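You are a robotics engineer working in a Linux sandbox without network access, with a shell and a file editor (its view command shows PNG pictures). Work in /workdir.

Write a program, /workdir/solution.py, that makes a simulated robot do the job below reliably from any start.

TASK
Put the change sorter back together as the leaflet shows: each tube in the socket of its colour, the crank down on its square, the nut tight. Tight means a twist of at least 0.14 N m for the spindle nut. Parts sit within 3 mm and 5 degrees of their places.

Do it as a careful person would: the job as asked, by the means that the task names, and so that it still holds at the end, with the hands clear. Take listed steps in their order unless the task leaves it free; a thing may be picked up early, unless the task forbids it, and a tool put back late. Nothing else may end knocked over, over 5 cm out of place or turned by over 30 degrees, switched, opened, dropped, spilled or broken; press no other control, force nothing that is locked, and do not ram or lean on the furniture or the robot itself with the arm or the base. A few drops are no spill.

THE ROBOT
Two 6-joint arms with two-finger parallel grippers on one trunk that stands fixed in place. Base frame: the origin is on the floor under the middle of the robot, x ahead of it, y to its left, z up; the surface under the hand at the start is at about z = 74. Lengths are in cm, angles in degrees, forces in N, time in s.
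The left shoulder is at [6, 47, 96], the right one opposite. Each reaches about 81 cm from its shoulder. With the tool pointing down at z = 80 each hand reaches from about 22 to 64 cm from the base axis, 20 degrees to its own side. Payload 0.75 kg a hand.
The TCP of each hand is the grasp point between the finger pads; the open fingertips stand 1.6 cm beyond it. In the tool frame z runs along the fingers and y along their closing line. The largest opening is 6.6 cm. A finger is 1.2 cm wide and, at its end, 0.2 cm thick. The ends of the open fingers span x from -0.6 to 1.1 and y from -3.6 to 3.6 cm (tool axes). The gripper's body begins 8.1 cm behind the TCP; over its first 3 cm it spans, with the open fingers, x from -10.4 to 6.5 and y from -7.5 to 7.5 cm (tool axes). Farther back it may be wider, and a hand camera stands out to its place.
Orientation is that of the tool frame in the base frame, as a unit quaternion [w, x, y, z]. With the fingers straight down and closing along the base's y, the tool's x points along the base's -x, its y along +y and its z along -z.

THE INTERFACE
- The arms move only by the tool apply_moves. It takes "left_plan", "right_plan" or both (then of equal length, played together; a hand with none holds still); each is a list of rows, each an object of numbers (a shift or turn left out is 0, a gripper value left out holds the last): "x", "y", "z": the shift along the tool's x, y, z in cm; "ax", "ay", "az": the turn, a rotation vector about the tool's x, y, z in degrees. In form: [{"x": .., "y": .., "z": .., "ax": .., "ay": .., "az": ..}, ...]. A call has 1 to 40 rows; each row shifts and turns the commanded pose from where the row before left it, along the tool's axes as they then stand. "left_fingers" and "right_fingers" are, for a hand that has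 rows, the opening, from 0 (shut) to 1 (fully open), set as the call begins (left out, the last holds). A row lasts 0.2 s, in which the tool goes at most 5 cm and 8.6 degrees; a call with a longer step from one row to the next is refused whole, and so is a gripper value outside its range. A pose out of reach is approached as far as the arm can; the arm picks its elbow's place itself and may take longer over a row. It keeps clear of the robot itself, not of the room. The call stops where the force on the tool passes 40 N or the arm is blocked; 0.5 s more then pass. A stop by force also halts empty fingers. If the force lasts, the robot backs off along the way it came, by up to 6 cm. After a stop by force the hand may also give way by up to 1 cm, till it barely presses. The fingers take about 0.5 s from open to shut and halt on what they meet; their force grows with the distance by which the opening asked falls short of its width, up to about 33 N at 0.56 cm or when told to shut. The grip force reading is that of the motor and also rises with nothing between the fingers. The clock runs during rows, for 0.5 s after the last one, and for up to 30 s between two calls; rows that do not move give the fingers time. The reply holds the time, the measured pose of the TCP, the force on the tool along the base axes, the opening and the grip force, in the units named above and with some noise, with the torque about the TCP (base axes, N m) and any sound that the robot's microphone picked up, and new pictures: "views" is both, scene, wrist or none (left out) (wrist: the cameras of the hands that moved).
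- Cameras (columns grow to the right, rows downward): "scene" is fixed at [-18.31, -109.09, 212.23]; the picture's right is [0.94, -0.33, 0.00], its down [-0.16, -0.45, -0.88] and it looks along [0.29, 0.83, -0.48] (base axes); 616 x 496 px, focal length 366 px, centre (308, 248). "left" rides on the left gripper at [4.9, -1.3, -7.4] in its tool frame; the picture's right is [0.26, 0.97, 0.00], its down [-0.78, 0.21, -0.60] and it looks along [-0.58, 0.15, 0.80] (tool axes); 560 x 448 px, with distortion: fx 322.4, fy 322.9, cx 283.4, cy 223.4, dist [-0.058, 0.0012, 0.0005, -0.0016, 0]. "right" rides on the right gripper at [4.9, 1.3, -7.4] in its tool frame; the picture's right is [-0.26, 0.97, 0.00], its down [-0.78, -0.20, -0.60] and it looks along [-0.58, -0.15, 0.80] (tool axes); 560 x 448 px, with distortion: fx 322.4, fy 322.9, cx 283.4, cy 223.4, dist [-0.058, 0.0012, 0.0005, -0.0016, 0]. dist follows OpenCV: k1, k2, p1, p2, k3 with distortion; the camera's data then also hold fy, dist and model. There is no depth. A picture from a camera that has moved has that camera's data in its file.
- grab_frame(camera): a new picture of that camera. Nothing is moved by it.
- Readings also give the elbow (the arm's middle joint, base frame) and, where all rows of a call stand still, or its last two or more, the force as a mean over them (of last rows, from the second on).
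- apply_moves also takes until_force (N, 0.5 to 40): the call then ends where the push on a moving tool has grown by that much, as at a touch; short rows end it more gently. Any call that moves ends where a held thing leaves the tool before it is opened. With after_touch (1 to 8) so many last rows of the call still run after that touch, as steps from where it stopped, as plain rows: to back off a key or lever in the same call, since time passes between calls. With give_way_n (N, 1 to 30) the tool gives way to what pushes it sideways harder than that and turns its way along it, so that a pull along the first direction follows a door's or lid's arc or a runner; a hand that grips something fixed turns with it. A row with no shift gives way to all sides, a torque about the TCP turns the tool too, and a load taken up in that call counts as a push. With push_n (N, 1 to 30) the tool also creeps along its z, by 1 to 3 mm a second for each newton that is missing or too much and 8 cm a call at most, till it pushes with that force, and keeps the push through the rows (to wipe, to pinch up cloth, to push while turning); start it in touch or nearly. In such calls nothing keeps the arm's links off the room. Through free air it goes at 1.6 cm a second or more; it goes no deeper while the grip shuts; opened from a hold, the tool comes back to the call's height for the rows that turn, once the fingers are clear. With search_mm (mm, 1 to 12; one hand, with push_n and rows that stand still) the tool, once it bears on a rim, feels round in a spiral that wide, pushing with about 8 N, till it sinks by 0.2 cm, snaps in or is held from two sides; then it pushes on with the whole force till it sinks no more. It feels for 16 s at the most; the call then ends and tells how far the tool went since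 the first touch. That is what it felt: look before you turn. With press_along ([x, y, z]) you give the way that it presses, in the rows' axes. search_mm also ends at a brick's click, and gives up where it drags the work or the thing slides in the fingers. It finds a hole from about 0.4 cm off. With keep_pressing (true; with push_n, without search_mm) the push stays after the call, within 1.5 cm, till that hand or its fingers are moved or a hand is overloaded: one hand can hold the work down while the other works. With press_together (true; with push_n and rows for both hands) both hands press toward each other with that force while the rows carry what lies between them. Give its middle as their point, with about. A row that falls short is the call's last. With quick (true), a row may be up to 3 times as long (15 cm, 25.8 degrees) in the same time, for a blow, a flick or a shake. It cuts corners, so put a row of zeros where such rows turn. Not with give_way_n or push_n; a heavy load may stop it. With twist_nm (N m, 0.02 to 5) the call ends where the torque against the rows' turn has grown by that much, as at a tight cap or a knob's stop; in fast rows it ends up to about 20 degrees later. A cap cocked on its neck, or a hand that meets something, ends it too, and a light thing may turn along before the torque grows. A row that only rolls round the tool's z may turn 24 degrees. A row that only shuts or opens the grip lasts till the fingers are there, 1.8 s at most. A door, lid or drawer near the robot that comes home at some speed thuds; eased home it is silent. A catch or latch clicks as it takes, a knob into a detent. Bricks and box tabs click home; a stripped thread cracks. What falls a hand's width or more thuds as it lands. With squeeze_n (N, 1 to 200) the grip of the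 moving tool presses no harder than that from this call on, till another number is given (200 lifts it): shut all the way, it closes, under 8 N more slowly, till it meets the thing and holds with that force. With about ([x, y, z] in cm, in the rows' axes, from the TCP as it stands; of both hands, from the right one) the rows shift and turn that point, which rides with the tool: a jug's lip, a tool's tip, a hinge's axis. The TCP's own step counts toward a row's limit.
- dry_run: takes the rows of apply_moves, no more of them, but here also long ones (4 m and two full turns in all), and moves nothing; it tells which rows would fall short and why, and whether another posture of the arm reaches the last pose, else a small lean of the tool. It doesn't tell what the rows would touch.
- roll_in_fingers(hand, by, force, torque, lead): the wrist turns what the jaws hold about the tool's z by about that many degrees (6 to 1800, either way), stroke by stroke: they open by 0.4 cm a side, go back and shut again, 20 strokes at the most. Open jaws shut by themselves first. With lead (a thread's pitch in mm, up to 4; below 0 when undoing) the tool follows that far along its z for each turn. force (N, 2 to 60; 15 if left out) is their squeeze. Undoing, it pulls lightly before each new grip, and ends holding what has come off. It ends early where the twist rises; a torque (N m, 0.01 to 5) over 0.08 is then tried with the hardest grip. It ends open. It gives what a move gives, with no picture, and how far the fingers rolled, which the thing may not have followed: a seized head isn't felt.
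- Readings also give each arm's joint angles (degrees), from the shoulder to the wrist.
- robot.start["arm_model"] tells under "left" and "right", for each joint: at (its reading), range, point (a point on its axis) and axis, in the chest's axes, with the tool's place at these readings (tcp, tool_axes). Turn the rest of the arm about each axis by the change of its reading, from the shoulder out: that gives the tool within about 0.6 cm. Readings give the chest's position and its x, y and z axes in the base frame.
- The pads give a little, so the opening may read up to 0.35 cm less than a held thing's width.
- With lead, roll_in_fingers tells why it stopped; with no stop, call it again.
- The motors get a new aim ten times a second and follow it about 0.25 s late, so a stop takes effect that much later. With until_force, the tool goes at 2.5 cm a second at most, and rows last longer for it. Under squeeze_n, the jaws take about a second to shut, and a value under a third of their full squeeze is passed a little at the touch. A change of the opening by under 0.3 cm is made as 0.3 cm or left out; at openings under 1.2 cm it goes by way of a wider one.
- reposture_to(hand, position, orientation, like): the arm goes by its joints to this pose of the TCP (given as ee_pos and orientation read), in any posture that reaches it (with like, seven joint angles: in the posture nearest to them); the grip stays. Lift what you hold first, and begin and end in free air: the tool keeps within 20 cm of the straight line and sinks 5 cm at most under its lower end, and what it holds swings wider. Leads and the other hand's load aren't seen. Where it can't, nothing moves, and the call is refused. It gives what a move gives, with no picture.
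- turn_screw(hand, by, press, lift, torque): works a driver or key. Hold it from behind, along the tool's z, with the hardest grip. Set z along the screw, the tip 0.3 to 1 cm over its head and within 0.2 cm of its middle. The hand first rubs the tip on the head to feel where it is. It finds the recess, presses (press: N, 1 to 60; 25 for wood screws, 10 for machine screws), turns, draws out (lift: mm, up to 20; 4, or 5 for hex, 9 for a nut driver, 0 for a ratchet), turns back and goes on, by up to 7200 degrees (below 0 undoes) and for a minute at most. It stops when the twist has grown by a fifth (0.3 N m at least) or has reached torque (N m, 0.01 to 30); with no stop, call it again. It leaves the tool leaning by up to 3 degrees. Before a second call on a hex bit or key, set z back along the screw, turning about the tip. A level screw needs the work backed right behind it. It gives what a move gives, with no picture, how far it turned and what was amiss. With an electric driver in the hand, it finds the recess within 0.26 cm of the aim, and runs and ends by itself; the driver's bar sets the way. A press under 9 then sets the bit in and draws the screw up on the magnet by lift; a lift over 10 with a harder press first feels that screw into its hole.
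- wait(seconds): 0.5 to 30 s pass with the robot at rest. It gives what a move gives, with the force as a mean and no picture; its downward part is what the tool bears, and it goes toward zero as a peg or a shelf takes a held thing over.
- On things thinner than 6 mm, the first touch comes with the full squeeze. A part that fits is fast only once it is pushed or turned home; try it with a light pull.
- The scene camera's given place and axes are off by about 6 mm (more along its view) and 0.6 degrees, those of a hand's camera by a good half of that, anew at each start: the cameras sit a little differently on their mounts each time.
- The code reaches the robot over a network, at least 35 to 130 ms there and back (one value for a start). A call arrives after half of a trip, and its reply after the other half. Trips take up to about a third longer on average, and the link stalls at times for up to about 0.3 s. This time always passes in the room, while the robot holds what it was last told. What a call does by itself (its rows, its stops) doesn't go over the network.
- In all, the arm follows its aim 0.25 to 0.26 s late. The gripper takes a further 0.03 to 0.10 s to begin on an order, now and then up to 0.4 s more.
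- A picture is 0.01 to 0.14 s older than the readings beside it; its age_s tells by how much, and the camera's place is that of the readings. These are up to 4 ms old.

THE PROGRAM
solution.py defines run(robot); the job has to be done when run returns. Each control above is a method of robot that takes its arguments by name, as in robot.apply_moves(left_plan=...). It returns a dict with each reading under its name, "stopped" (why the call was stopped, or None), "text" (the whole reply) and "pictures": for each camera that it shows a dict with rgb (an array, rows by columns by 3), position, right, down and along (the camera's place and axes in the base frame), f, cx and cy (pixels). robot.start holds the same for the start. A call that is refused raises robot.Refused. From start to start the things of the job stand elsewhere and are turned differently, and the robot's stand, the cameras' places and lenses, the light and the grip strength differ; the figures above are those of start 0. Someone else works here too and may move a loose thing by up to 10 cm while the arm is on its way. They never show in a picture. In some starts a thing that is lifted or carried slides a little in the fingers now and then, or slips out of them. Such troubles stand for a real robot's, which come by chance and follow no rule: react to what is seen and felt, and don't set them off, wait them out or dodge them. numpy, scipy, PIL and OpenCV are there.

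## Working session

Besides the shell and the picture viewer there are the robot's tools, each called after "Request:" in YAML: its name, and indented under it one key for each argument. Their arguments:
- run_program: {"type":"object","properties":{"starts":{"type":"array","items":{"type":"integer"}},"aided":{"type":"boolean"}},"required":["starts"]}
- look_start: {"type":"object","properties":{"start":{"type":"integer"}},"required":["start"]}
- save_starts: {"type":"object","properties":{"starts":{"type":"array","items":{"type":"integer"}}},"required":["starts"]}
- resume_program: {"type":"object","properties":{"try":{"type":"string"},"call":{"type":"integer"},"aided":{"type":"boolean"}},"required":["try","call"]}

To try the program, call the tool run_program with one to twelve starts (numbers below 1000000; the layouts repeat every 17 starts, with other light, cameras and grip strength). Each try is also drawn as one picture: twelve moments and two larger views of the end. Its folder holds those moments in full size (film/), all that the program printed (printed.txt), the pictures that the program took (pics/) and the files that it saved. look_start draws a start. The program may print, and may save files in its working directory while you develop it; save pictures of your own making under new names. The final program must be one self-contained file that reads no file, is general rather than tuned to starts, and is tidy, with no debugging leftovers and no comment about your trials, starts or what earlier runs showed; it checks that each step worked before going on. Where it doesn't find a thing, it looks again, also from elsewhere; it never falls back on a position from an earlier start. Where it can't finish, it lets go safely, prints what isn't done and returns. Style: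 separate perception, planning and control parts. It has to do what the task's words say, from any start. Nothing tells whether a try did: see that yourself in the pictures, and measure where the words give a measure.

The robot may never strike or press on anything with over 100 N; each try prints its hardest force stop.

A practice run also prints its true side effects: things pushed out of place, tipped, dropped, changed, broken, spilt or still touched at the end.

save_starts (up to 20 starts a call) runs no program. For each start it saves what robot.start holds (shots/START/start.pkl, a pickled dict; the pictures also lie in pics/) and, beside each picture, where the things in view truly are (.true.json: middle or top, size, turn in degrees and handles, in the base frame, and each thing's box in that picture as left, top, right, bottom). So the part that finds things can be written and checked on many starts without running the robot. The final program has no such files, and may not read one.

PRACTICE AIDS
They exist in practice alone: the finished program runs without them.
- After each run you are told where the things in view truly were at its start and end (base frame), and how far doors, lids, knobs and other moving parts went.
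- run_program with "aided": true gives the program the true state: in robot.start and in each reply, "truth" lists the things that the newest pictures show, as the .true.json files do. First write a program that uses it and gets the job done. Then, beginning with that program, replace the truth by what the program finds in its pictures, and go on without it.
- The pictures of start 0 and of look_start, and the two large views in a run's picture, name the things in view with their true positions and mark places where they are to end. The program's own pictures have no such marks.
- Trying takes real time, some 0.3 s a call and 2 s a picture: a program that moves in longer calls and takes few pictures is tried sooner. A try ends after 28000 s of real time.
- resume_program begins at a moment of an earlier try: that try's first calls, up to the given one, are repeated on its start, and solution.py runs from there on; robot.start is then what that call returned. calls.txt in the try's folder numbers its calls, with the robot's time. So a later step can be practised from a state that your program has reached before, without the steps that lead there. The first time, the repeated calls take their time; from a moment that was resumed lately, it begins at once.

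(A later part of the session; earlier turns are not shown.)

```bash
cd /workdir; cat src/g_workbench.py; cat src/h_delivery.py
```

```text
# =============================================================================
# Control: both arms, with their cameras, among the parts
# =============================================================================

class Workbench:
    """Looks, and moves either hand clear of everything that is known to be on the table."""

    LEAFLET = Shape(9, Box((70, 100), (-60, 18), (0, 27), GLASS))
    SURVEY_VIEWS = 36

    def __init__(self, robot):
        self.robot = robot
        self.world = World(robot.start)
        self.vision = Vision(self.world, robot.start)
        self.arms = {hand: Arm(robot, hand, self.world.read) for hand in HANDS}
        self.random = np.random.default_rng(1)
        self.pictures = []
        self.front = -np.inf    # the least x to which the table is known to reach
        self.wary = True        # whether to keep above wherever a missing part might stand

    def held(self, hand):
        return [name for name in self.world.parts() if self.world.holders[name] == hand]

    def missing(self):
        return [name for name in PARTS if not self.world.knows(name)]

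    def obstacles(self, hand=None, without=(), ahead=()):
        """What may be in the way of a hand, with the postures ahead of the other; with no hand, the things alone."""
        world, table = self.world, self.world.pose('table')
        bodies = [(PARTS[name].shape, world.pose(name)) for name in world.parts()
                  if name not in without and world.holders[name] != hand]
        bodies += [(self.LEAFLET, table), (PLINTH, np.eye(4))]
        if self.missing() and self.wary:
            height = max(PARTS[name].shape.high[2] for name in self.missing()) + 0.5
            bodies.append((Shape(9, Box((17, 95), (-70, 70), (0, height), GLASS)), table))
            bodies += [(Shape(9, Box(*zip(PARTS[name].shape.low, PARTS[name].shape.high), GLASS)), pose)
                       for name, pose in self.vision.last_poses.items() if name in self.missing()]
        balls = None
        if hand:
            other = OTHER_HAND[hand]
            postures = np.vstack([world.joints[other], *ahead])
            centres, radii = world.linkages[other].balls(postures, hand_balls(world.openings[other], coarse=True))
            balls = np.concatenate(centres), np.tile(radii, len(postures))
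        return Obstacles(table[2, 3], bodies, balls, self.front)

    def carried(self, hand, opening=None):
        """Balls, in the tool's axes, that cover a hand and what it holds."""
        balls = [hand_balls(max(opening or 0, self.world.openings[hand]))]
        for name in self.held(hand):
            points = transform(self.world.pose(name, hand), PARTS[name].shape.samples)
            balls.append(np.c_[points, np.full(len(points), 0.2)])
        return np.vstack(balls)

    def look(self, *hands):
        """Takes and reads pictures; returns the names of the parts that were seen."""
        reply = self.robot.apply_moves(views='wrist', **{hand + '_plan': [{}] for hand in hands})
        for arm in self.arms.values():
            arm.note(reply)
        for name in self.held('left') + self.held('right'):
            self.world.loosen(name, self.world.play(name, 0.04))
        self.pictures = [self.vision.develop(hand, reply['pictures'][hand]) for hand in hands]
        if self.vision.rough:
            return self.vision.get_bearings(reply, self.pictures)
        return self.vision.update(self.pictures)

    def make_way(self, hand, postures):
        """Sends the other arm to rest if it is near any of these postures."""
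        if self.crowded(hand, postures):
            self.rest(OTHER_HAND[hand])

    def crowded(self, hand, joints):
        other_arm = Obstacles(0, [], self.obstacles(hand).balls)
        return other_arm.arm_clearance(self.world.linkages[hand], joints, self.carried(hand)).min() < 1.0

    def travel(self, hand, goal, opening=None, yield_way=True):
        """Takes an arm round the obstacles to these joint angles; tells if there was a way."""
        arm, linkage = self.arms[hand], self.world.linkages[hand]
        route = None
        if not self.crowded(hand, goal):
            route = plan_route(linkage, arm.joints, goal, self.carried(hand, opening), self.obstacles(hand))
        if route is None:
            return yield_way and self.rest(OTHER_HAND[hand]) and self.travel(hand, goal, opening, False)
        path = []
        for leg, (first, second) in enumerate(zip([arm.joints, *route], route)):
            if np.abs(second - first).max() > 0.01:
                line = linkage.line(first, second, 2.2 if leg in (0, len(route) - 1) else 4.2, 7.4)
                path += [(first + line[0]) / 2, *line[:-1], (np.vstack([first, line])[-2] + second) / 2, second]
        fingers = {} if opening is None or self.held(hand) else {hand + '_fingers': opening / FULL_OPENING}
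        arm.follow(path or [goal], **fingers)
        return True

    def rest(self, hand):
        return self.travel(hand, resting_joints(self.world.linkages[hand]), yield_way=False)

    def line_to(self, hand, pose, step):
        """Joint angles that take a tool straight to a pose."""
        start = self.world.pose(hand)
        twist = pose_twist(inverse(start) @ pose)
        count = int(np.max(np.divide(gap(start, pose), [step, 3 * step]))) + 1
        return self.reach(hand, np.array([start @ twist_pose(twist * (i + 1) / count) for i in range(count)]))

    def reach(self, hand, tools, tolerance=0.4):
        """Joint angles that bring a tool this near to each of the poses."""
        linkage = self.world.linkages[hand]
        path = np.clip(linkage.solve(tools, JOINT_LOW[2]), JOINT_LOW - 4, JOINT_HIGH + 1)
        if np.linalg.norm((linkage.tool(path) - tools)[..., :3, 3], axis=-1).max() > tolerance:
            raise Trouble(f'the {hand} hand cannot reach far enough')
        return path

    def back_off(self, hand):
        """Draws a hand back along its fingers, or as nearly so as it can."""
        tools = self.world.pose(hand) @ shift(z=-np.arange(1, APPROACH + 0.1))
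        self.arms[hand].follow(self.reach(hand, tools, np.inf))

    def glide(self, hand, pose, step=1.5, **options):
        self.arms[hand].follow(self.line_to(hand, pose, step), **options)

    def settle(self, hand, pose, tolerance, point=(0, 0, 0), tries=3):
        """Glides to a pose, and corrects until a point of the tool is near enough its place."""
        for _ in range(tries):
            self.glide(hand, pose)
            if gap(pose @ shift(*point), self.world.pose(hand) @ shift(*point))[0] < tolerance:
                break

    def view(self, hand, points, weights, style, across=None, opening=FULL_OPENING, ahead=()):
        """Brings a hand's camera to where it sees the points; tells if it got there."""
        here = self.arms[hand].joints
        views = plan_view(self.world.linkages[hand], here, self.vision.lenses[hand],
                          points, weights, style, self.obstacles(hand, ahead=ahead), self.random, across)
        return any(np.allclose(joints, here) or self.travel(hand, joints, opening, False) for joints in views)

    def points_on(self, name, count):
        points = transform(self.world.pose(name), PARTS[name].shape.samples)
        return points[::len(points) // count + 1]

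    def inspect(self, hand, name, style=CLOSE_VIEW):
        """Looks closely at a part; tells if it was seen."""
        points = self.points_on(name, 80)
        return self.view(hand, points, np.ones(len(points)), style) and name in self.look(hand)

    def coverage(self, picture, spots):
        """How well, from 0 to 1, a picture would show a part that stood on each of the spots."""
        camera = self.world.pose(picture.hand + ' camera')
        local = transform(inverse(camera), np.array([spots, spots + [0, 0, 5]]))
        ranges = np.linalg.norm(local[0], axis=1)
        return (picture.lens.sees(local, picture.cover, 25).all(0) * np.minimum(45 / ranges, 1) ** 2
                * (camera[2, 3] - spots[:, 2] > 0.66 * ranges) * ~self.obstacles().hides(spots, camera[:3, 3]))

    def lose_missed(self):
        """Gives up the places of parts that are no longer seen there; of a holder before what it holds."""
        world, vision = self.world, self.vision
        for name in world.parts():
            if (world.knows(name) and vision.misses[name] >= 2 and name not in vision.fitted
                    and world.holders[name] not in HANDS):
                vision.lose(name)

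    def survey(self):
        """Looks over the table from changing places until every part on it is accounted for."""
        spots = TABLE_SPOTS + [0, 0, TABLE_LEVEL + 1.5]
        spots = spots[self.LEAFLET.distance(TABLE_SPOTS) > 0]
        coverage = np.zeros(len(spots))
        for count in range(self.SURVEY_VIEWS):
            self.lose_missed()
            if not (self.vision.rough or self.missing()):
                return
            points, weights, style, across = spots, 0.3 ** coverage, SURVEY_VIEW, None
            for name, pose in self.vision.last_poses.items():
                if name in self.missing():
                    weights = np.where(np.linalg.norm(spots[:, :2] - pose[:2, 3], axis=1) < 14,
                                       13 * 0.3 ** coverage, weights)
            for search in list(self.vision.searches.values())[:count % 9 < 6 and self.world.knows('base')]:
                points = transform(self.world.pose('table'), search.likely_places(200))
                weights, style = np.ones(len(points)), SEARCH_VIEW
                across = self.world.pose(self.pictures[0].hand + ' camera')[:3, 3]
            shares = {hand: weights * np.interp(points[:, 1] * SIDE[hand], [-16, 0], [1e-6, 1]) for hand in HANDS}
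            if count % 3 == 0:
                hand = max(HANDS, key=lambda hand: shares[hand].sum() / (5 if self.held(hand) else 1))
                self.rest(OTHER_HAND[hand])
            self.view(hand, points, shares[hand], style, across, FULL_OPENING - 1.2 * (count % 2))
            self.look(hand)
            coverage += self.coverage(self.pictures[0], spots)
            if points is spots:
                coverage += 0.15 * shares[hand] / shares[hand].max()
        raise Defeat('not found: ' + ', '.join(self.missing()))


# =============================================================================
# Control: setting a part into its seat
# =============================================================================

def grasp_on(world, name):
    """The grasp by which a part is now held."""
    hand = world.holders[name]
    return Grasp(world.pose(hand, name), world.openings[hand], FULL_OPENING, 0)


class Station:
    """A hand at work on a part over its seat, with the other camera watching. Heights count from the seat."""

    def __init__(self, bench, name, seat, grasps):
        """Chooses the best of each hand's grasps, and of the seat's equal places."""
        self.bench, self.world, self.name, self.seat = bench, bench.world, name, seat
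        choices = []
        for hand, options in grasps.items():
            costs, spans = seat_costs(self.world.linkages[hand], options, self.world.pose(seat.host), seat,
                                      bench.obstacles(without=[name]), leeway=0.3)
            choices += [(costs[i, j], hand, options[i], spans[i, j], j) for i, j in enumerate(costs.argmin(1))]
        self.cost, self.hand, self.grasp, self.span, index = min(choices, key=lambda choice: choice[0] + choice[2].cost)
        self.place = equivalents(seat.pose, seat.turns)[index]
        self.arm, self.linkage = bench.arms[self.hand], self.world.linkages[self.hand]
        self.cameras = (self.hand,) if seat.host == 'table' else HANDS
        note('station', name, seat.host, self.hand, self.cost, self.span)

    def frame(self):
        return self.world.pose(self.seat.host) @ self.place

    def grip(self):
        """The pose of the tool in the part's frame."""
        return self.grasp.pose

    def tool_at(self, height, aside=np.eye(4)):
        """The pose of the tool that holds the part at this height, and so far from over its place."""
        return self.frame() @ shift(z=height) @ aside @ self.seat.stance @ self.grip()

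    def offset(self):
        """The part's pose, seen from its place."""
        return inverse(self.frame()) @ self.world.pose(self.name) @ inverse(self.seat.stance)

    def height(self):
        return self.offset()[2, 3]

    def ahead(self):
        """Postures that the arm is going to take."""
        low = self.tool_at(self.seat.slide, turn('z', -np.arange(0, self.span + 1, 15)))
        return self.linkage.solve(np.array([self.tool_at(rise_over(self.seat)), *low, *(low @ shift(z=-APPROACH))]))

    def watch(self):
        """Brings the other camera to where it sees the seat and the part, most of all its outer ends."""
        if self.seat.host == 'table':
            return
        own, base = PARTS[self.name].shape.samples, self.bench.points_on('base', 90)
        radii = np.linalg.norm(own[:, :2], axis=1)
        own = own[self.bench.random.choice(len(own), 50, p=radii ** 8 / (radii ** 8).sum())]
        own = transform(self.frame() @ shift(z=self.seat.ledges[-1].height + 0.5), own)
        nearness = 1 / (3 + np.linalg.norm(base - self.frame()[:3, 3], axis=1)) ** 2
        weights = np.r_[np.full(len(own), 1 / len(own)), nearness / nearness.sum()]
        self.bench.view(OTHER_HAND[self.hand], np.vstack([own, base]), weights, SIDE_VIEW,
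                        self.world.pose(self.hand + ' camera')[:3, 3], ahead=self.ahead())

    def look(self, slide):
        """Looks at the part and the base, which a slide of that length may have nudged."""
        self.world.loosen('base', on_table(slide / 3, slide))
        self.bench.look(*self.cameras)
        if self.bench.vision.misses['base'] >= 2:
            raise Trouble('the base is not where it was')


class Delivery(Station):
    """Takes a held part to a seat and sets it in."""

    # The way past a ledge: the share of its lead (or draw), the height over it, the share of its tilt, the press in N.
    LANDING = [(1, 0.2, 1, 0), (1, 0, 1, 0), (0.3, -0.05, 1, 0.4), (-0.3, -0.1, 1, 0.7), (-0.7, -0.1, 1, 0.7),
               (-1, -0.1, 1, 0.7), (-1, -0.15, 1, 0.8), (-0.5, -0.2, 0.5, 0.8), (0, -0.3, 0, 0.8)]
    TRIES = 8

    def __init__(self, bench, name, seat):
        super().__init__(bench, name, seat, {bench.world.holders[name]: [grasp_on(bench.world, name)]})

    def grip(self):
        return self.world.pose(self.hand, self.name)

    def is_past(self, ledge):
        corners = transform(self.offset(), np.pad(ledge.corners, [(0, 0), (0, 1)]))
        return corners[:, 2].max() < ledge.height - 0.25

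    def look(self, slide):
        """Looks at the part, which may have slid that far in the fingers."""
        self.world.loosen(self.name, self.world.play(self.name, slide, slide / 4))
        super().look(slide)

    def pressing(self, tool, force):
        """Joint angles at which the tool presses the part down with this force."""
        joints = self.bench.reach(self.hand, tool)
        return joints + force * self.linkage.bend(joints, self.world.pose(self.name)[:3, 3])

    def approach(self):
        """Carries the part over its seat and brings the other camera to watch."""
        bench, hover = self.bench, rise_over(self.seat)
        stops = self.linkage.solve(np.array([self.tool_at(hover + rise) for rise in np.arange(HOVER, 11)]))
        room = bench.obstacles(without=[self.name]).arm_clearance(self.linkage, stops, bench.carried(self.hand))
        bench.make_way(self.hand, self.ahead())
        best = (np.minimum(room, OPEN_ROOM + 0.3) - 9 * (joint_margin(stops) < 0)).argmax()
        if not bench.travel(self.hand, stops[best]):
            raise Trouble(f'no way to the seat of the {self.name}')
        self.watch()
        self.look(0.1)
        bench.glide(self.hand, self.tool_at(hover))
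        self.look(0.03)

    def lower(self, height):
        """Lets the part down along its guides, a stretch at a time."""
        while self.height() > height + 2.4:
            before = self.height()
            self.bench.glide(self.hand, self.tool_at(max(before - 2.4, height + 1.0)), 0.5, learn=False)
            self.look(0.08)
            note('lower', self.name, pose_twist(self.offset()))
            if self.height() > before - 0.3:
                raise Trouble(f'the {self.name} jams')

    def land(self, ledge):
        """Feels the part past a ledge: its low edge goes in first and is drawn against its side."""
        bench, turns = self.bench, self.seat.turns
        ways = turn('z', np.arange(turns / 2, 360, turns))[:, :3, 0]
        outward = ways[(ways @ inverse(self.frame())[:3] @ np.r_[SHOULDER[self.hand], 1]).argmin()] * (ledge.tilt != 0)
        for attempt in range(self.TRIES):
            stray = twist_pose(bench.random.normal(size=6) * min(attempt, 4) * [0.035, 0.035, 0, 0, 0, 0.006])

            def tool(share, rise, tilt):
                lead = share * (ledge.lead if share > 0 else ledge.draw)
                swing = lead / ledge.lead * ledge.swing * (-1) ** attempt
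                turning = tilt * ledge.tilt * np.cross(outward, [0, 0, 1]) + [0, 0, swing]
                aside = twist_pose(np.r_[lead * outward, np.radians(turning)])
                return self.tool_at(ledge.height + rise, stray @ aside)

            bench.settle(self.hand, tool(1, 0.5, 1), 0.15, self.world.pose(self.name, self.hand)[:3, 3], 2)
            note('aimed', self.name, pose_twist(self.offset()))
            self.arm.follow([self.pressing(tool(*row[:3]), row[3]) for row in self.LANDING], learn=False)
            self.look(0.08)
            note('landed', self.name, attempt, pose_twist(self.offset()), self.height() - ledge.height, self.is_past(ledge))
            if self.is_past(ledge):
                return
            self.rise_to(ledge.height + 0.8)
            self.look(0.05)
        raise Trouble(f'the {self.name} does not go in')

    def insert(self):
        """Takes the part past each ledge and down to its seat."""
        for ledge in self.seat.ledges:
            if not self.is_past(ledge):
                self.lower(ledge.height)
                self.land(ledge)
        self.lower(self.seat.slide)
        home = self.tool_at(min(self.seat.slide, self.height()))
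        self.arm.follow([*self.bench.line_to(self.hand, home, 0.5), self.pressing(home, 0.6)], learn=False)
        note('home', self.name, pose_twist(self.offset()))
        if self.seat.thread:
            self.start_thread()

    def start_thread(self):
        """Gives the nut a first stroke, pressing it down, and tries with a light pull whether it has caught."""
        self.arm.shut(8)
        turns = turn('z', -np.linspace(0, self.span, int(self.span / 4)))
        self.arm.follow([self.pressing(tool, 1.5) for tool in self.tool_at(0, turns)], learn=False)
        sunk = self.height() < -0.35
        self.bench.glide(self.hand, self.tool_at(0.8, turns[-1]), 0.4, learn=False)
        self.look(0.15)
        note('pulled', pose_twist(self.offset()), sunk)
        if self.is_past(self.seat.ledges[0]):
            return self.bench.glide(self.hand, self.tool_at(self.height(), turns[-1]), learn=False)
        if sunk:        # the nut slides over the thread only when it is upside down
            self.rise_to(rise_over(self.seat))
            over = about(PARTS[self.name].shape.centre, turn('x', 180))
            self.world.put(self.name, self.hand, self.world.pose(self.name, self.hand) @ over, covariance(0.1, 2))
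        raise Trouble('the thread has not caught')

    def release(self):
        """Lets go of the part and draws the hand back."""
        self.place = self.place @ turn('z', yaw_of(self.offset()))
        self.arm.set_fingers(release_opening(self.arm.opening) + 0.2)
        self.expect(max(self.height(), 0))
        self.bench.back_off(self.hand)

    def expect(self, drop=0.0):
        """Takes it that the part has gone into its place from this height."""
        if self.seat.host == 'table':
            tilt = lean_of(self.seat.stance)
            pose = self.place @ self.seat.stance if tilt > FALLEN else self.place
            self.world.put(self.name, 'table', pose, on_table(0.3 + min(tilt / 50, 1), 3 + min(tilt / 5, 10), pose))
        else:
            self.world.put(self.name, self.seat.host, self.place,
                           covariance((0.05, 0.05, 0.12 + drop / 3), (0.8, 0.8, 2)))
        self.bench.vision.misses[self.name] = 0

    def rise_to(self, height):
        rise = max(height - self.height(), 0.5)
        self.bench.glide(self.hand, shift(z=rise) @ self.world.pose(self.hand), 0.6, learn=False)
```

```bash
cd /workdir; cat src/b_parts.py; cat dev/lib.py; cat dev/t_search.py; cat dev/e25.py
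```

```text
# =============================================================================
# Models of the parts
# =============================================================================
# Each part's frame has its origin on the underside and z up. On the base, x runs
# along the row of sockets and -y is the front.

ANY, GLASS, TEAL, GREEN, RED, BLUE, ORANGE, YELLOW, CREAM, BLACK, BRASS, WOOD, STEEL = range(13)

FEET, PLATE_TOP, POST_TOP, TOWER_TOP, LUG_TOP = 0.22, 1.97, 9.74, 11.75, 12.44
SOCKET_Y, SOCKET_TOP, SLOT_Y = -5.31, 3.0, -7.905
SPINDLE, SPINDLE_TOP = (0, 1.73), 19.0
PIN_X, PIN_TOP, FOOT_CIRCLE = 8.41, 11.0, 11.0
TUBE_HEIGHT, TUBE_RINGS = 7.48, (2.4, 4.4, 6.4)
STAND_FLOOR, STRIP_LEVEL = 0.4, 7.0
BOWL_FLOOR, HUB_TOP, SQUARE_TOP = 0.43, 4.57, 5.37
KNOB_X, CRANK_PLAY = 5.64, 9.0
# Colour, place of the socket along the row, and radius of each tube.
TUBES = {'quarter tube': (ORANGE, 5.60, 1.455), 'dime tube': (GREEN, -5.60, 1.135),
         'nickel tube': (BLUE, 1.71, 1.30), 'penny tube': (RED, -2.00, 1.19)}
ROUND = 15          # the step of the turns that are tried for a round part
FALLEN = 55         # the lean beyond which a part does not settle on its foot

# pose: the tool in the part's frame; width: of the part between the pads;
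# opening: of the fingers on the way in; cost: how much it is to be avoided;
# hinge: a frame on the part's opposite edge, with x along it and z towards the hand.
Grasp = namedtuple('Grasp', 'pose width opening cost hinge', defaults=[np.eye(4)])
# Pairs of points, facing along the normals, at the first of which a channel of the picture reads higher.
Marks = namedtuple('Marks', 'channel higher lower normals')
TINT, SATURATION, BRIGHTNESS = range(3)
# For a part that has fallen over. grasps: more of them; sides: the turns about x at which it can lie;
# tilts: those from which it settles on its foot.
Righting = namedtuple('Righting', 'grasps sides tilts', defaults=[(), (), (0, 20, -20, 35, -35, 50, -50)])
# symmetry: the turn about z that leaves the part the same; key: a colour to seek it by, and
# where on the part, give or take, its middle lies; patch: how much of it shows, in square cm;
# swivel: how far it may turn about z as the fingers shut on it; marks: what tells its ends apart.
Part = namedtuple('Part', 'shape symmetry key patch grasps swivel marks righting',
                  defaults=[(), 0, (), Righting()])


def pinches(point, heading, width, opening, depth, cost=0.0, steepest=50):
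    """Grasps that close across the heading and lean along it, with the point on the pads."""
    grasps = []
    for way, lean in product((0, 180), range(-steepest, steepest + 1, 5)):
        if abs(lean) > 20 or lean % 10 == 0:
            pose = (shift(*point) @ turn('z', heading + way) @ turn('y', -lean) @ DOWN
                    @ shift(-0.2 * depth, 0, -depth))
            grasps.append(Grasp(pose, width, opening, cost + (lean / 30) ** 2 + 0.3 * (lean < 0)))
    return grasps


def fan(frame, leans, width, opening, depth, cost=2.0):
    """Grasps that close along the y of a frame, at its origin, and lean from its z."""
    pad = DOWN @ shift(-0.2 * depth, 0, -depth)
    return [Grasp(frame @ turn('y', lean) @ turn('z', way) @ pad, width, opening, cost)
            for lean, way in product(leans, (0, 180))]


def base_part():
    pieces = [Box((-9.5, 9.5), (-9.0, 9.0), (FEET, PLATE_TOP), TEAL, 0.49),
              Box((-3.38, 3.38), (-2.6, 8.42), (1.37, TOWER_TOP), TEAL, 0.4),
              Ring(SPINDLE, 0, 0.39, (TOWER_TOP - 0.3, 18.87), STEEL, 0.25)]
    for colour, x, radius in TUBES.values():
        pieces.append(Ring((x, SOCKET_Y), radius + 0.07, radius + 0.36, (PLATE_TOP, SOCKET_TOP), colour, 0))
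    for side in (-1, 1):
        post = (1.67, POST_TOP)
        pieces += [Box((side * 0.91, side * 1.5), (7.24, 8.32), (TOWER_TOP - 0.3, LUG_TOP), TEAL, 0.08),
                   Box((side * 7.73, side * 8.27), (-7.66, -4.21), post, TEAL),
                   Box((side * 7.73, side * 8.27), (-8.79, -8.15), post, TEAL),
                   Box((side * 8.27, side * 9.11), (-8.79, -4.21), post, TEAL),
                   Ring((side * PIN_X, SOCKET_Y + 0.02), 0, 0.305, (POST_TOP - 0.2, 10.87), STEEL, 0.2)]
    return Part(Shape(0.45, *pieces), 360, (TEAL, (0, 0.5, 4.5), 3.5), 380)


def tube_part(colour, radius):
    shape = Shape(0.25, Ring((0, 0), 0, radius, (0, TUBE_HEIGHT), colour, 0.04),
                  Hole((0, 0), radius - 0.2, TUBE_HEIGHT))
    grasps = pinches((0, 0, TUBE_HEIGHT - 0.7), 0, 2 * radius, 2 * radius + 2.2, 0.8, steepest=70)
    farthest = pinches((0, 0, TUBE_HEIGHT - 0.4), 0, 2 * radius, 2 * radius + 2.2, 1.15, 4, 65)
    grasps += [grasp for grasp in farthest if lean_of(grasp.pose @ DOWN) > 50]
    radial, up = turn('z', np.arange(0, 360, 20))[:, :3, 0], np.array([0, 0, 1])
    marks = [Marks(SATURATION, radius * radial + (TUBE_HEIGHT - level) * up, radius * radial + level * up, radial)
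             for level in TUBE_RINGS]
    marks.append(Marks(BRIGHTNESS, (radius - 0.1) * radial + TUBE_HEIGHT * up, 0.3 * radial + TUBE_HEIGHT * up, up))
    spares = [grasp for level in (1.0, 3.0, 5.0, 6.5) for grasp in
              fan(shift(z=level) @ turn('z', 90), range(30, 181, 15), 2 * radius, 2 * radius + 1.8, 0.8)]
    spares += [grasp for level in (2.5, 5.0) for grasp in
               fan(shift(z=level) @ turn('z', 90), range(45, 136, 15), 2 * radius, 2 * radius + 1.0, 1.4, 7)]
    return Part(shape, ROUND, (colour, (0, 0, TUBE_HEIGHT / 2), 0.8), 14, grasps, 0, marks,
                Righting(spares, (90, -90), (0,)))


def stand_part():
    blocks = [Box((x * 4.71, x * 6.27), (y * 0.275, y * 1.03), (0.25, 2.15), WOOD)
              for x, y in product((-1, 1), repeat=2)]
    plate = Box((-7.5, 7.5), (-2.97, 2.97), (0, 0.35), WOOD)
    return Part(Shape(0.3, plate, *blocks), 180, (WOOD, (0, 0, 0.5), 1.5), 70)


def shield_part():
    shape = Shape(0.25, Box((-8.2, 8.2), (-0.19, 0.19), (6.42, 7.61), BLACK),
                  Box((-8.2, 8.2), (-0.19, 0.19), (0, 6.42), GLASS, 0))
    grasps = [grasp for x in (0, -2, 2, -4, 4, -5.5, 5.5)
              for grasp in pinches((x, 0, STRIP_LEVEL), 0, 0.4, 3.2, 0.5, (x / 4) ** 2, 70)]
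    rim = np.array([(x, 0, 0) for x in range(-7, 8)] + [(x, 0, z) for x in (-8.2, 8.2) for z in range(1, 6)])
    outward = np.where(rim[:, 2:] > 0, np.sign(rim) * [0.7, 0, 0], [0, 0, -0.7])
    marks = [Marks(TINT, rim - outward, rim + outward, np.array([0, side, 0])) for side in (-1, 1)]
    spares = [grasp for x in (0, -2.5, 2.5, -5, 5, -7, 7)
              for grasp in pinches((x, 0, STRIP_LEVEL), 0, 0.4, 2.4, 0.9, 2 + (x / 4) ** 2, 50)]
    for (angle, half), x in product(((180, 3.8), (90, 8.2), (-90, 8.2)), (-3, 0, 3)):
        hinge = shift(z=3.8) @ turn('y', angle) @ shift(z=-half)
        spares += [grasp._replace(pose=hinge @ grasp.pose, hinge=hinge)
                   for grasp in pinches((x, 0, 2 * half - 0.9), 0, 0.4, 2.4, 0.9, 6, 45)]
    return Part(shape, 180, (BLACK, (0, 0, STRIP_LEVEL), 1.5), 14, grasps, 0, marks, Righting(spares))


def rail_part():
    holes = [Hole((x, 0.83), radius - 0.205, 0.47) for _, x, radius in TUBES.values()]
    holes += [Hole((side * PIN_X, 0.83), 0.37, 0.47) for side in (-1, 1)]
    shape = Shape(0.3, Box((-9.1, 9.1), (-2.57, 2.57), (0, 0.47), STEEL),
                  Box((-9.1, 9.1), (-2.57, -2.21), (0.45, 1.6), YELLOW),
                  Box((-9.1, 9.1), (2.29, 2.57), (0.37, 1.29), STEEL), *holes)
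    grasps = [grasp for x in (0, -2.5, 2.5, -5, 5)
              for grasp in pinches((x, -2.39, 1.2), 0, 0.36, 2.2, 1.1, (x / 4) ** 2)]
    spares = []
    for side, height in ((-1, 1.6), (1, 1.29)):
        wall = shift(0, 2.4 * side, height / 2) @ turn('x', -90 * side)
        spares += fan(wall, range(-45, 46, 15), height, height + 2, 0.6)
    return Part(shape, 360, (YELLOW, (0, -2.39, 1.2), 1.5), 14, grasps, righting=Righting(spares, (90, -90)))


def bowl_part():
    spout = [Box((-1.53, 1.53), (-7.44, -7.16), (0, 1.34), RED),
             Box((-1.43, 1.43), (-7.34, -5.0), (0, 0.3), RED, 0)]
    spout += [Box((side * 1.26, side * 1.53), (-7.44, -5.0), (0, 1.34), RED) for side in (-1, 1)]
    shape = Shape(0.3, Ring((0, 0), 4.915, 5.25, (0, 3.8), CREAM, 0.04),
                  Ring((0, 0), 0.476, 5.0, (0, BOWL_FLOOR), CREAM, 0),
                  Box((-0.79, 0.79), (5.0, 6.6), (0, 0.45), CREAM), *spout)
    grasps = [grasp for angle in range(0, 360, 15)
              for grasp in pinches(turn('z', angle)[:3, :3] @ [5.08, 0, 2.8], angle + 90, 0.34, 2.6, 0.6)]
    lip = np.array([(x, -7.3, 1.34) for x in (-1.4, -0.5, 0.5, 1.4)])
    marks = [Marks(SATURATION, lip, lip * [0, 0.5, 0.3], np.array([0, 0, 1]))]
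    spares = fan(shift(0, -6.7, 0.7) @ turn('z', -90), range(90, 181, 10), 3.06, 5.0, 0.6)
    return Part(shape, 360, (CREAM, (0, 0, 2.2), 1.2), 95, grasps, 3, marks, Righting(spares, (180,)))


def disc_part():
    shape = Shape(0.22, Ring((0, 0), 0, 4.6, (0, 0.41), BLACK),
                  Ring((0, 0), 0, 1.52, (0.2, HUB_TOP), BLACK),
                  Box((-0.9, 0.9), (-0.9, 0.9), (HUB_TOP - 0.2, SQUARE_TOP), STEEL),
                  Hole((0, 0), 0.47, SQUARE_TOP))
    grasps = [grasp for heading in range(0, 90, ROUND)
              for grasp in pinches((0, 0, 3.6), heading, 3.05, 5.2, 0.6, steepest=60)]
    spares = [grasp for heading in range(0, 90, ROUND) for grasp in
              fan(turn('z', heading) @ shift(0, 4.0, 0.2) @ turn('x', -90), range(-40, 41, 20), 0.41, 2.6, 0.5)]
    return Part(shape, 90, (BLACK, (0, 0, 0.8), 1.2), 60, grasps, 3, righting=Righting(spares))


def crank_part():
    frame = [box for side in (-1, 1)
             for box in (Box((side * 0.99, side * 1.6), (-1.6, 1.6), (0, 0.78), STEEL),
                         Box((-0.99, 0.99), (side * 0.99, side * 1.6), (0, 0.78), STEEL))]
    shape = Shape(0.2, Box((1.6, 6.42), (-0.59, 0.59), (0, 0.75), STEEL),
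                  Ring((KNOB_X, 0), 0, 0.69, (0.75, 3.12), RED, 0.08),
                  Ring((-3.1, 0), 0, 1.57, (0, 0.79), STEEL), *frame)
    spares = fan(shift(KNOB_X, 0, 2.1) @ turn('z', 90), range(-130, 131, 10), 1.38, 3.2, 1.0)
    for side in (-1, 1):
        spares += fan(shift(0, 1.1 * side, 0.39) @ turn('x', -90 * side), range(-50, 51, 10), 0.78, 2.8, 0.9)
    return Part(shape, 360, (RED, (KNOB_X, 0, 2.0), 0.4), 3, pinches((0, 0, 0.5), 0, 3.2, 5.0, 1.25),
                righting=Righting(spares, (111, -111)))


def nut_part():
    shape = Shape(0.14, Ring((0, 0), 0.45, 1.4, (0.1, 1.3), BRASS))
    grasps = pinches((0, 0, 1.0), 0, 2.8, 4.6, 1.1, steepest=70)
    spares = fan(shift(z=0.7) @ turn('z', 90), range(50, 181, 10), 2.8, 4.6, 1.1)
    return Part(shape, ROUND, (BRASS, (0, 0, 0.9), 0.4), 7, grasps, righting=Righting(spares, (90, -90, 180)))


# Those that a picture shows most surely come first.
PARTS = {'base': base_part(), 'bowl': bowl_part(), 'disc': disc_part(), 'rail': rail_part(),
         **{name: tube_part(colour, radius) for name, (colour, _, radius) in TUBES.items()},
         'stand': stand_part(), 'shield': shield_part(), 'nut': nut_part(), 'crank': crank_part()}
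HUB_SQUARE = Shape(0.1, Box((-0.9, 0.9), (-0.9, 0.9), (HUB_TOP, SQUARE_TOP), STEEL))
POST_GRASPS = {(x, SOCKET_Y, 0): pinches((x, -6.3, POST_TOP - 1.1), 90, 1.38, 3.4, 0.6)
               + [grasp for heading in (30, 60, 120, 150)
                  for grasp in pinches((x, SOCKET_Y, POST_TOP + 0.8), heading, 0.61, 2.6, 1.2, 5)]
               for x in (-PIN_X, PIN_X)}
KNOB_GRASPS = [grasp for heading in range(0, 180, ROUND)
               for grasp in pinches((KNOB_X, 0, 2.4), heading, 1.38, 3.4, 1.1, steepest=60)]

# Where a part may catch on its way down. height: above its place; corners: where on its underside;
# tilt: how far its near side is dipped to find the way in; swing: how far it is turned aside at first;
# lead: how far beyond its place it is set down; draw: how far short of it the hand then aims.
Ledge = namedtuple('Ledge', 'height corners tilt swing lead draw', defaults=[[(0, 0)], 0, 0, 0.17, 0.2])
# host: what takes the part; pose: its place in the host's frame; turns: the turn about z between
# equal places; slide: the last stretch, which it may go by itself; thread: how far down it is screwed from there;
# stance: how the part is tilted in that place; awkwardness: what each of the equal places costs later on.
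Seat = namedtuple('Seat', 'host pose turns ledges slide thread stance awkwardness', defaults=[(), 0, 0, np.eye(4), 0])
DISC_LEVEL = TOWER_TOP + BOWL_FLOOR
THREAD_TOP, THREAD_LENGTH, THREAD_PITCH = 18.57, 0.76, 0.125
SQUARE, SHIELD_ENDS = list(product((-1, 1), repeat=2)), [(-8.2, 0), (8.2, 0)]
STAND_SEAT = Seat('stand', shift(z=STAND_FLOOR), 180, [Ledge(1.75, SHIELD_ENDS, 5)])
# In the leaflet's order.
SEATS = {
    **{name: Seat('base', shift(x, SOCKET_Y, PLATE_TOP), ROUND, [Ledge(SOCKET_TOP - PLATE_TOP, SQUARE, 6)])
       for name, (_, x, _) in TUBES.items()},
    'shield': Seat('base', shift(0, SLOT_Y, PLATE_TOP), 180, [Ledge(POST_TOP - PLATE_TOP, SHIELD_ENDS, 5)], 1.0),
    'rail': Seat('base', shift(0, SOCKET_Y - 0.81, POST_TOP), 360,
                 [Ledge(PIN_TOP - POST_TOP, [(-PIN_X, 0.83), (PIN_X, 0.83)])]),
    'bowl': Seat('base', shift(*SPINDLE, TOWER_TOP), 360,
                 [Ledge(SPINDLE_TOP - TOWER_TOP), Ledge(THREAD_TOP - TOWER_TOP),
                  Ledge(LUG_TOP - TOWER_TOP, [(0, 6)], swing=2)]),
    'disc': Seat('base', shift(*SPINDLE, DISC_LEVEL), ROUND, [Ledge(SPINDLE_TOP - DISC_LEVEL)]),
    'crank': Seat('disc', shift(z=HUB_TOP), 90, [Ledge(SQUARE_TOP - HUB_TOP, SQUARE, -6, 0.9, 0.11, 0.5)]),
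    'nut': Seat('base', shift(*SPINDLE, THREAD_TOP), 5, [Ledge(SPINDLE_TOP - THREAD_TOP)], thread=THREAD_LENGTH),
}
"""dev: loads the src modules into one namespace"""
import os;os.environ['OMP_NUM_THREADS']=os.environ['OPENBLAS_NUM_THREADS']='1'
import glob,sys,time,pickle
sys.path.insert(0,'/workdir/dev')
for _f in sorted(glob.glob('/workdir/src/*.py')): exec(compile(open(_f).read(),_f,'exec'))
np.set_printoptions(precision=2,suppress=True,linewidth=200)
TRUE={'change sorter base':'base','front shield':'shield','coin rail':'rail','hopper bowl':'bowl','pocket disc':'disc','hand crank':'crank','spindle nut':'nut','shield stand':'stand'}
def true_poses(things):
    out={}
    for t in things:
        n=TRUE.get(t['name'],t['name']);T=shift(*t['centre'][:2],t['foot_top_z'][0])@turn('z',t['yaw'])
        out[n]=T@{'bowl':shift(y=0.45),'crank':shift(x=-0.88)}.get(n,shift())
    if 'shield' in out and 'stand' not in out: out['stand']=out['shield']@shift(z=-.4)
    return out
def layout(s):
    import json
    return true_poses([t for c in ('scene','left','right') for t in json.load(open(f'/workdir/shots/{s%17}/pics/000_{c}.true.json'))['things']])
def records(run):
    d=run if os.path.isdir(str(run)) else glob.glob('/workdir/runs/%s*'%run)[0]
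    out=[]
    with open(d+'/rec.pkl','rb') as f:
        while True:
            try: x=pickle.load(f)
            except (EOFError,pickle.UnpicklingError): break
            if x[0]!='note' and x[2].get('pictures'):
                for v in x[2]['pictures'].values(): v['rgb']=cv2.imdecode(v['rgb'],1)
            out.append(x)
    return out
def montage(ims,cols,path='/workdir/v/a.png',scale=1,labels=None):
    ims=[cv2.resize(i,None,fx=scale,fy=scale,interpolation=cv2.INTER_AREA if scale<1 else cv2.INTER_CUBIC) for i in ims]
    h=max(i.shape[0] for i in ims);w=max(i.shape[1] for i in ims);out=np.zeros((h*-(-len(ims)//cols),w*cols,3),np.uint8)
    for k,i in enumerate(ims):
        y,x=k//cols*h,k%cols*w;out[y:y+i.shape[0],x:x+i.shape[1]]=i[:,:,::-1]
        cv2.putText(out,str(k if labels is None else labels[k]),(x+2,y+14),0,0.5,(0,255,255),1)
    cv2.imwrite(path,out)
def views(run):
    """(hand, reply) of each wrist picture"""
    return [(h,x[2]) for x in records(run) if x[0]!='note' and x[2].get('pictures') for h in x[2]['pictures'] if h!='scene']
def overlay(pic,items,scale=2):
    im=np.clip(pic.image*135,0,255).astype(np.uint8);im=cv2.resize(im,None,fx=scale,fy=scale,interpolation=cv2.INTER_CUBIC)
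    for k,(sh,T) in enumerate(items):
        t=trace(sh,T,pic,[x for j,x in enumerate(items) if j!=k])
        for p,w in zip(t.pixels,t.weights): cv2.circle(im,tuple(np.round(((p+0.5)*scale-0.5)*16).astype(int)),10,(255,255,0) if w>.5 else (255,0,255),-1,cv2.LINE_AA,4)
    return im
def overlay_world(world,pic,scale=2): return overlay(pic,[(PARTS[n].shape,world.pose(n,pic.hand+' camera')) for n in world.parts()],scale)
def plot(series,w=560,h=300,title=''):
    """series: list of (x,y,colour)"""
    X=np.concatenate([s[0] for s in series]);Y=np.concatenate([s[1] for s in series]);im=np.full((h,w,3),255,np.uint8)
    x0,x1,y0,y1=X.min(),X.max()+1e-9,Y.min(),Y.max()+1e-9
    for x,y,c in series:
        P=np.c_[(np.array(x)-x0)/(x1-x0)*(w-20)+10,h-10-(np.array(y)-y0)/(y1-y0)*(h-30)].astype(np.int32)
        cv2.polylines(im,[P],False,c,1)
        for p in P: cv2.circle(im,tuple(map(int,p)),2,c,-1)
    cv2.putText(im,'%s x %.2f..%.2f y %.2f..%.2f'%(title,x0,x1,y0,y1),(30,14),0,.45,(0,0,0),1);return im
def load_job(run,n=None):
    """job as it was after the look at call n (or the last), and that look's pictures"""
    R=records(run);G={'Workbench':type('W',(),{'look':0}),'np':np}
    looks=[(i,x[2]) for i,x in enumerate(R) if x[0]=='note' and x[1]=='look' and (n is None or x[2]['n']<=n)];i,L=looks[-1]
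    src=open('/workdir/dev/rec.py').read();src=src[src.index('def _restore'):src.index('def checkpoint')];exec(src,globals())
    reply=[x for x in R[:i] if x[0]=='apply_moves'][-1][2]
    class Rb: start=reply
    j=_restore(Rb,L['state']);pics=[j.bench.vision.develop(h,reply['pictures'][h]) for h in HANDS if h in reply['pictures']];j.bench.pictures=pics
    return j,pics
def note(*a): print(*[np.r_[x[:3],np.degrees(x[3:])] if isinstance(x,np.ndarray) and x.shape==(6,) else x for x in a])
def checkpoint(*a): pass
from lib import *
# usage: t_search.py run name first_look n_looks
run,name=sys.argv[1:3];lo,cnt=map(int,sys.argv[3:5])
R=records(run);ns=[x[2]['n'] for x in R if x[0]=='note' and x[1]=='look' and x[2]['n']>=lo][:cnt]
_rec=records;records=lambda r:R
import lib;lib.records=records
S=None;ims=[]
for n in ns:
    j,pics=load_job(run,n);w=j.world;v=j.bench.vision
    if S is None:
        if name not in w.poses: w.put(name,'table',inverse(w.pose('table'))@v.last_poses.get(name,shift(36,-14,78)),0)
        S=Search(w,name,np.random.default_rng(0))
    if name in w.poses: w.forget(name)
    S.world=w
    for p in pics:
        t=time.time();S.fits=[];r=S.add(p);print(n,p.hand,'%.1fs'%(time.time()-t),'FOUND' if r else '',[s[0].round(1) for s in S.seeds()] if S.views else '')
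        F=[(f[1],f[0],l[1],l[0]) for f,l in sorted(S.log,key=lambda f:-f[0][0])];F=[f for i,f in enumerate(F) if all(f[0][:3,2]@g[0][:3,2]<.99 or np.linalg.norm(f[0][:3,3]-g[0][:3,3])>1 for g in F[:i])]
        for f in F[:3]: print('    ',f[0][:3,3],'z',f[0][:3,2],'yaw %.0f room %.2f'%(yaw_of(f[0]),S.room(transform(f[0],S.part.shape.edges[:,:3]))),'%.2f marks %.2f'%(f[1],f[3]),['%.2f/%.2f/%.2f'%s[3:] for s in f[2]])
        cam=w.pose(p.hand+' camera','table')
        if F:
            T=inverse(cam)@(r.pose if r else F[0][0]);im=overlay(p,[(PARTS[name].shape,T)],3);c=(p.lens.project(transform(T,PARTS[name].shape.centre[None]))[0]*3).astype(int)
            x,y=np.clip(c-[280,220],0,[1680-560,1344-440]);ims.append(im[y:y+440,x:x+560])
        else: ims.append(overlay(p,[],1))
montage(ims,3)
# dev: full job; made-up drops for start numbers 100..299; resumes
import re as _re
_S=int(_re.search(r'start(\d+)',_os.getcwd()).group(1))
_rng=np.random.default_rng(_S);_drops={};_skip=set()
if 100<=_S<300:
    for _n in SEATS:
        if _rng.random()<(0.35 if 'tube' in _n else 0.65):
            _u=_rng.random();_drops[_n]=5 if _u<.3 else 7+int(_rng.integers(4,12)) if _u<.9 else 7+int(_rng.integers(12,25))
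_send0=Arm._send
def _send(self,rows,**o):
    held=_G['job'].bench.held(self.hand) if 'job' in _G else []
    if held and held[0] in _drops and len(rows)>3:
        name=held[0];d=_drops[name]
        if d>=len(rows): _drops[name]-=len(rows)
        else:
            del _drops[name]
            _send0(self,rows[:max(d,1)],**o)
            self.note(self.robot.apply_moves(**{self.hand+'_plan':[{}],self.hand+'_fingers':min((self.opening+1.0)/6.6,1)}))
            self.take_over();self.shut();note('DROP',name,_G['job'].world.pose(name)[:3,3],self.opening)
            raise Trouble('made-up drop')
    _send0(self,rows,**o)
Arm._send=_send
_missing0=Workbench.missing
Workbench.missing=lambda s:[n for n in _missing0(s) if n not in _skip]
_fit0=Assembly.fit
def _fit(self,name):
    try: _fit0(self,name)
    except Defeat as e:
        note('DEFEAT',name,e)
        if not (100<=_S<300) or name in('bowl','disc','crank','nut'): raise
        _skip.add(name);self.bench.vision.searches.pop(name,None);self.bench.vision.last_poses.pop(name,None)
Assembly.fit=_fit
RESUME={363:('045_start363',35,['quarter tube']),356:('045_start356',64,['dime tube']),362:('045_start362',232,['crank'])}
def run(robot):
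    try:
        if robot.start['clock']>5:
            r,n,todo=RESUME[_S];_drops.clear()
            j=begin(robot,(r,n));j.bench.vision.searches={}
            for a in j.bench.arms.values(): a.take_over()
            j.recover()
            try:
                for n in todo: j.fit(n);checkpoint('done '+n)
            except (Trouble,Defeat) as e: note('TROUBLE',e)
            j.withdraw()
        else:
            j=begin(robot);note('drops',_drops);note('UNDONE',j.run())
    except Exception: note(_tb.format_exc())
```

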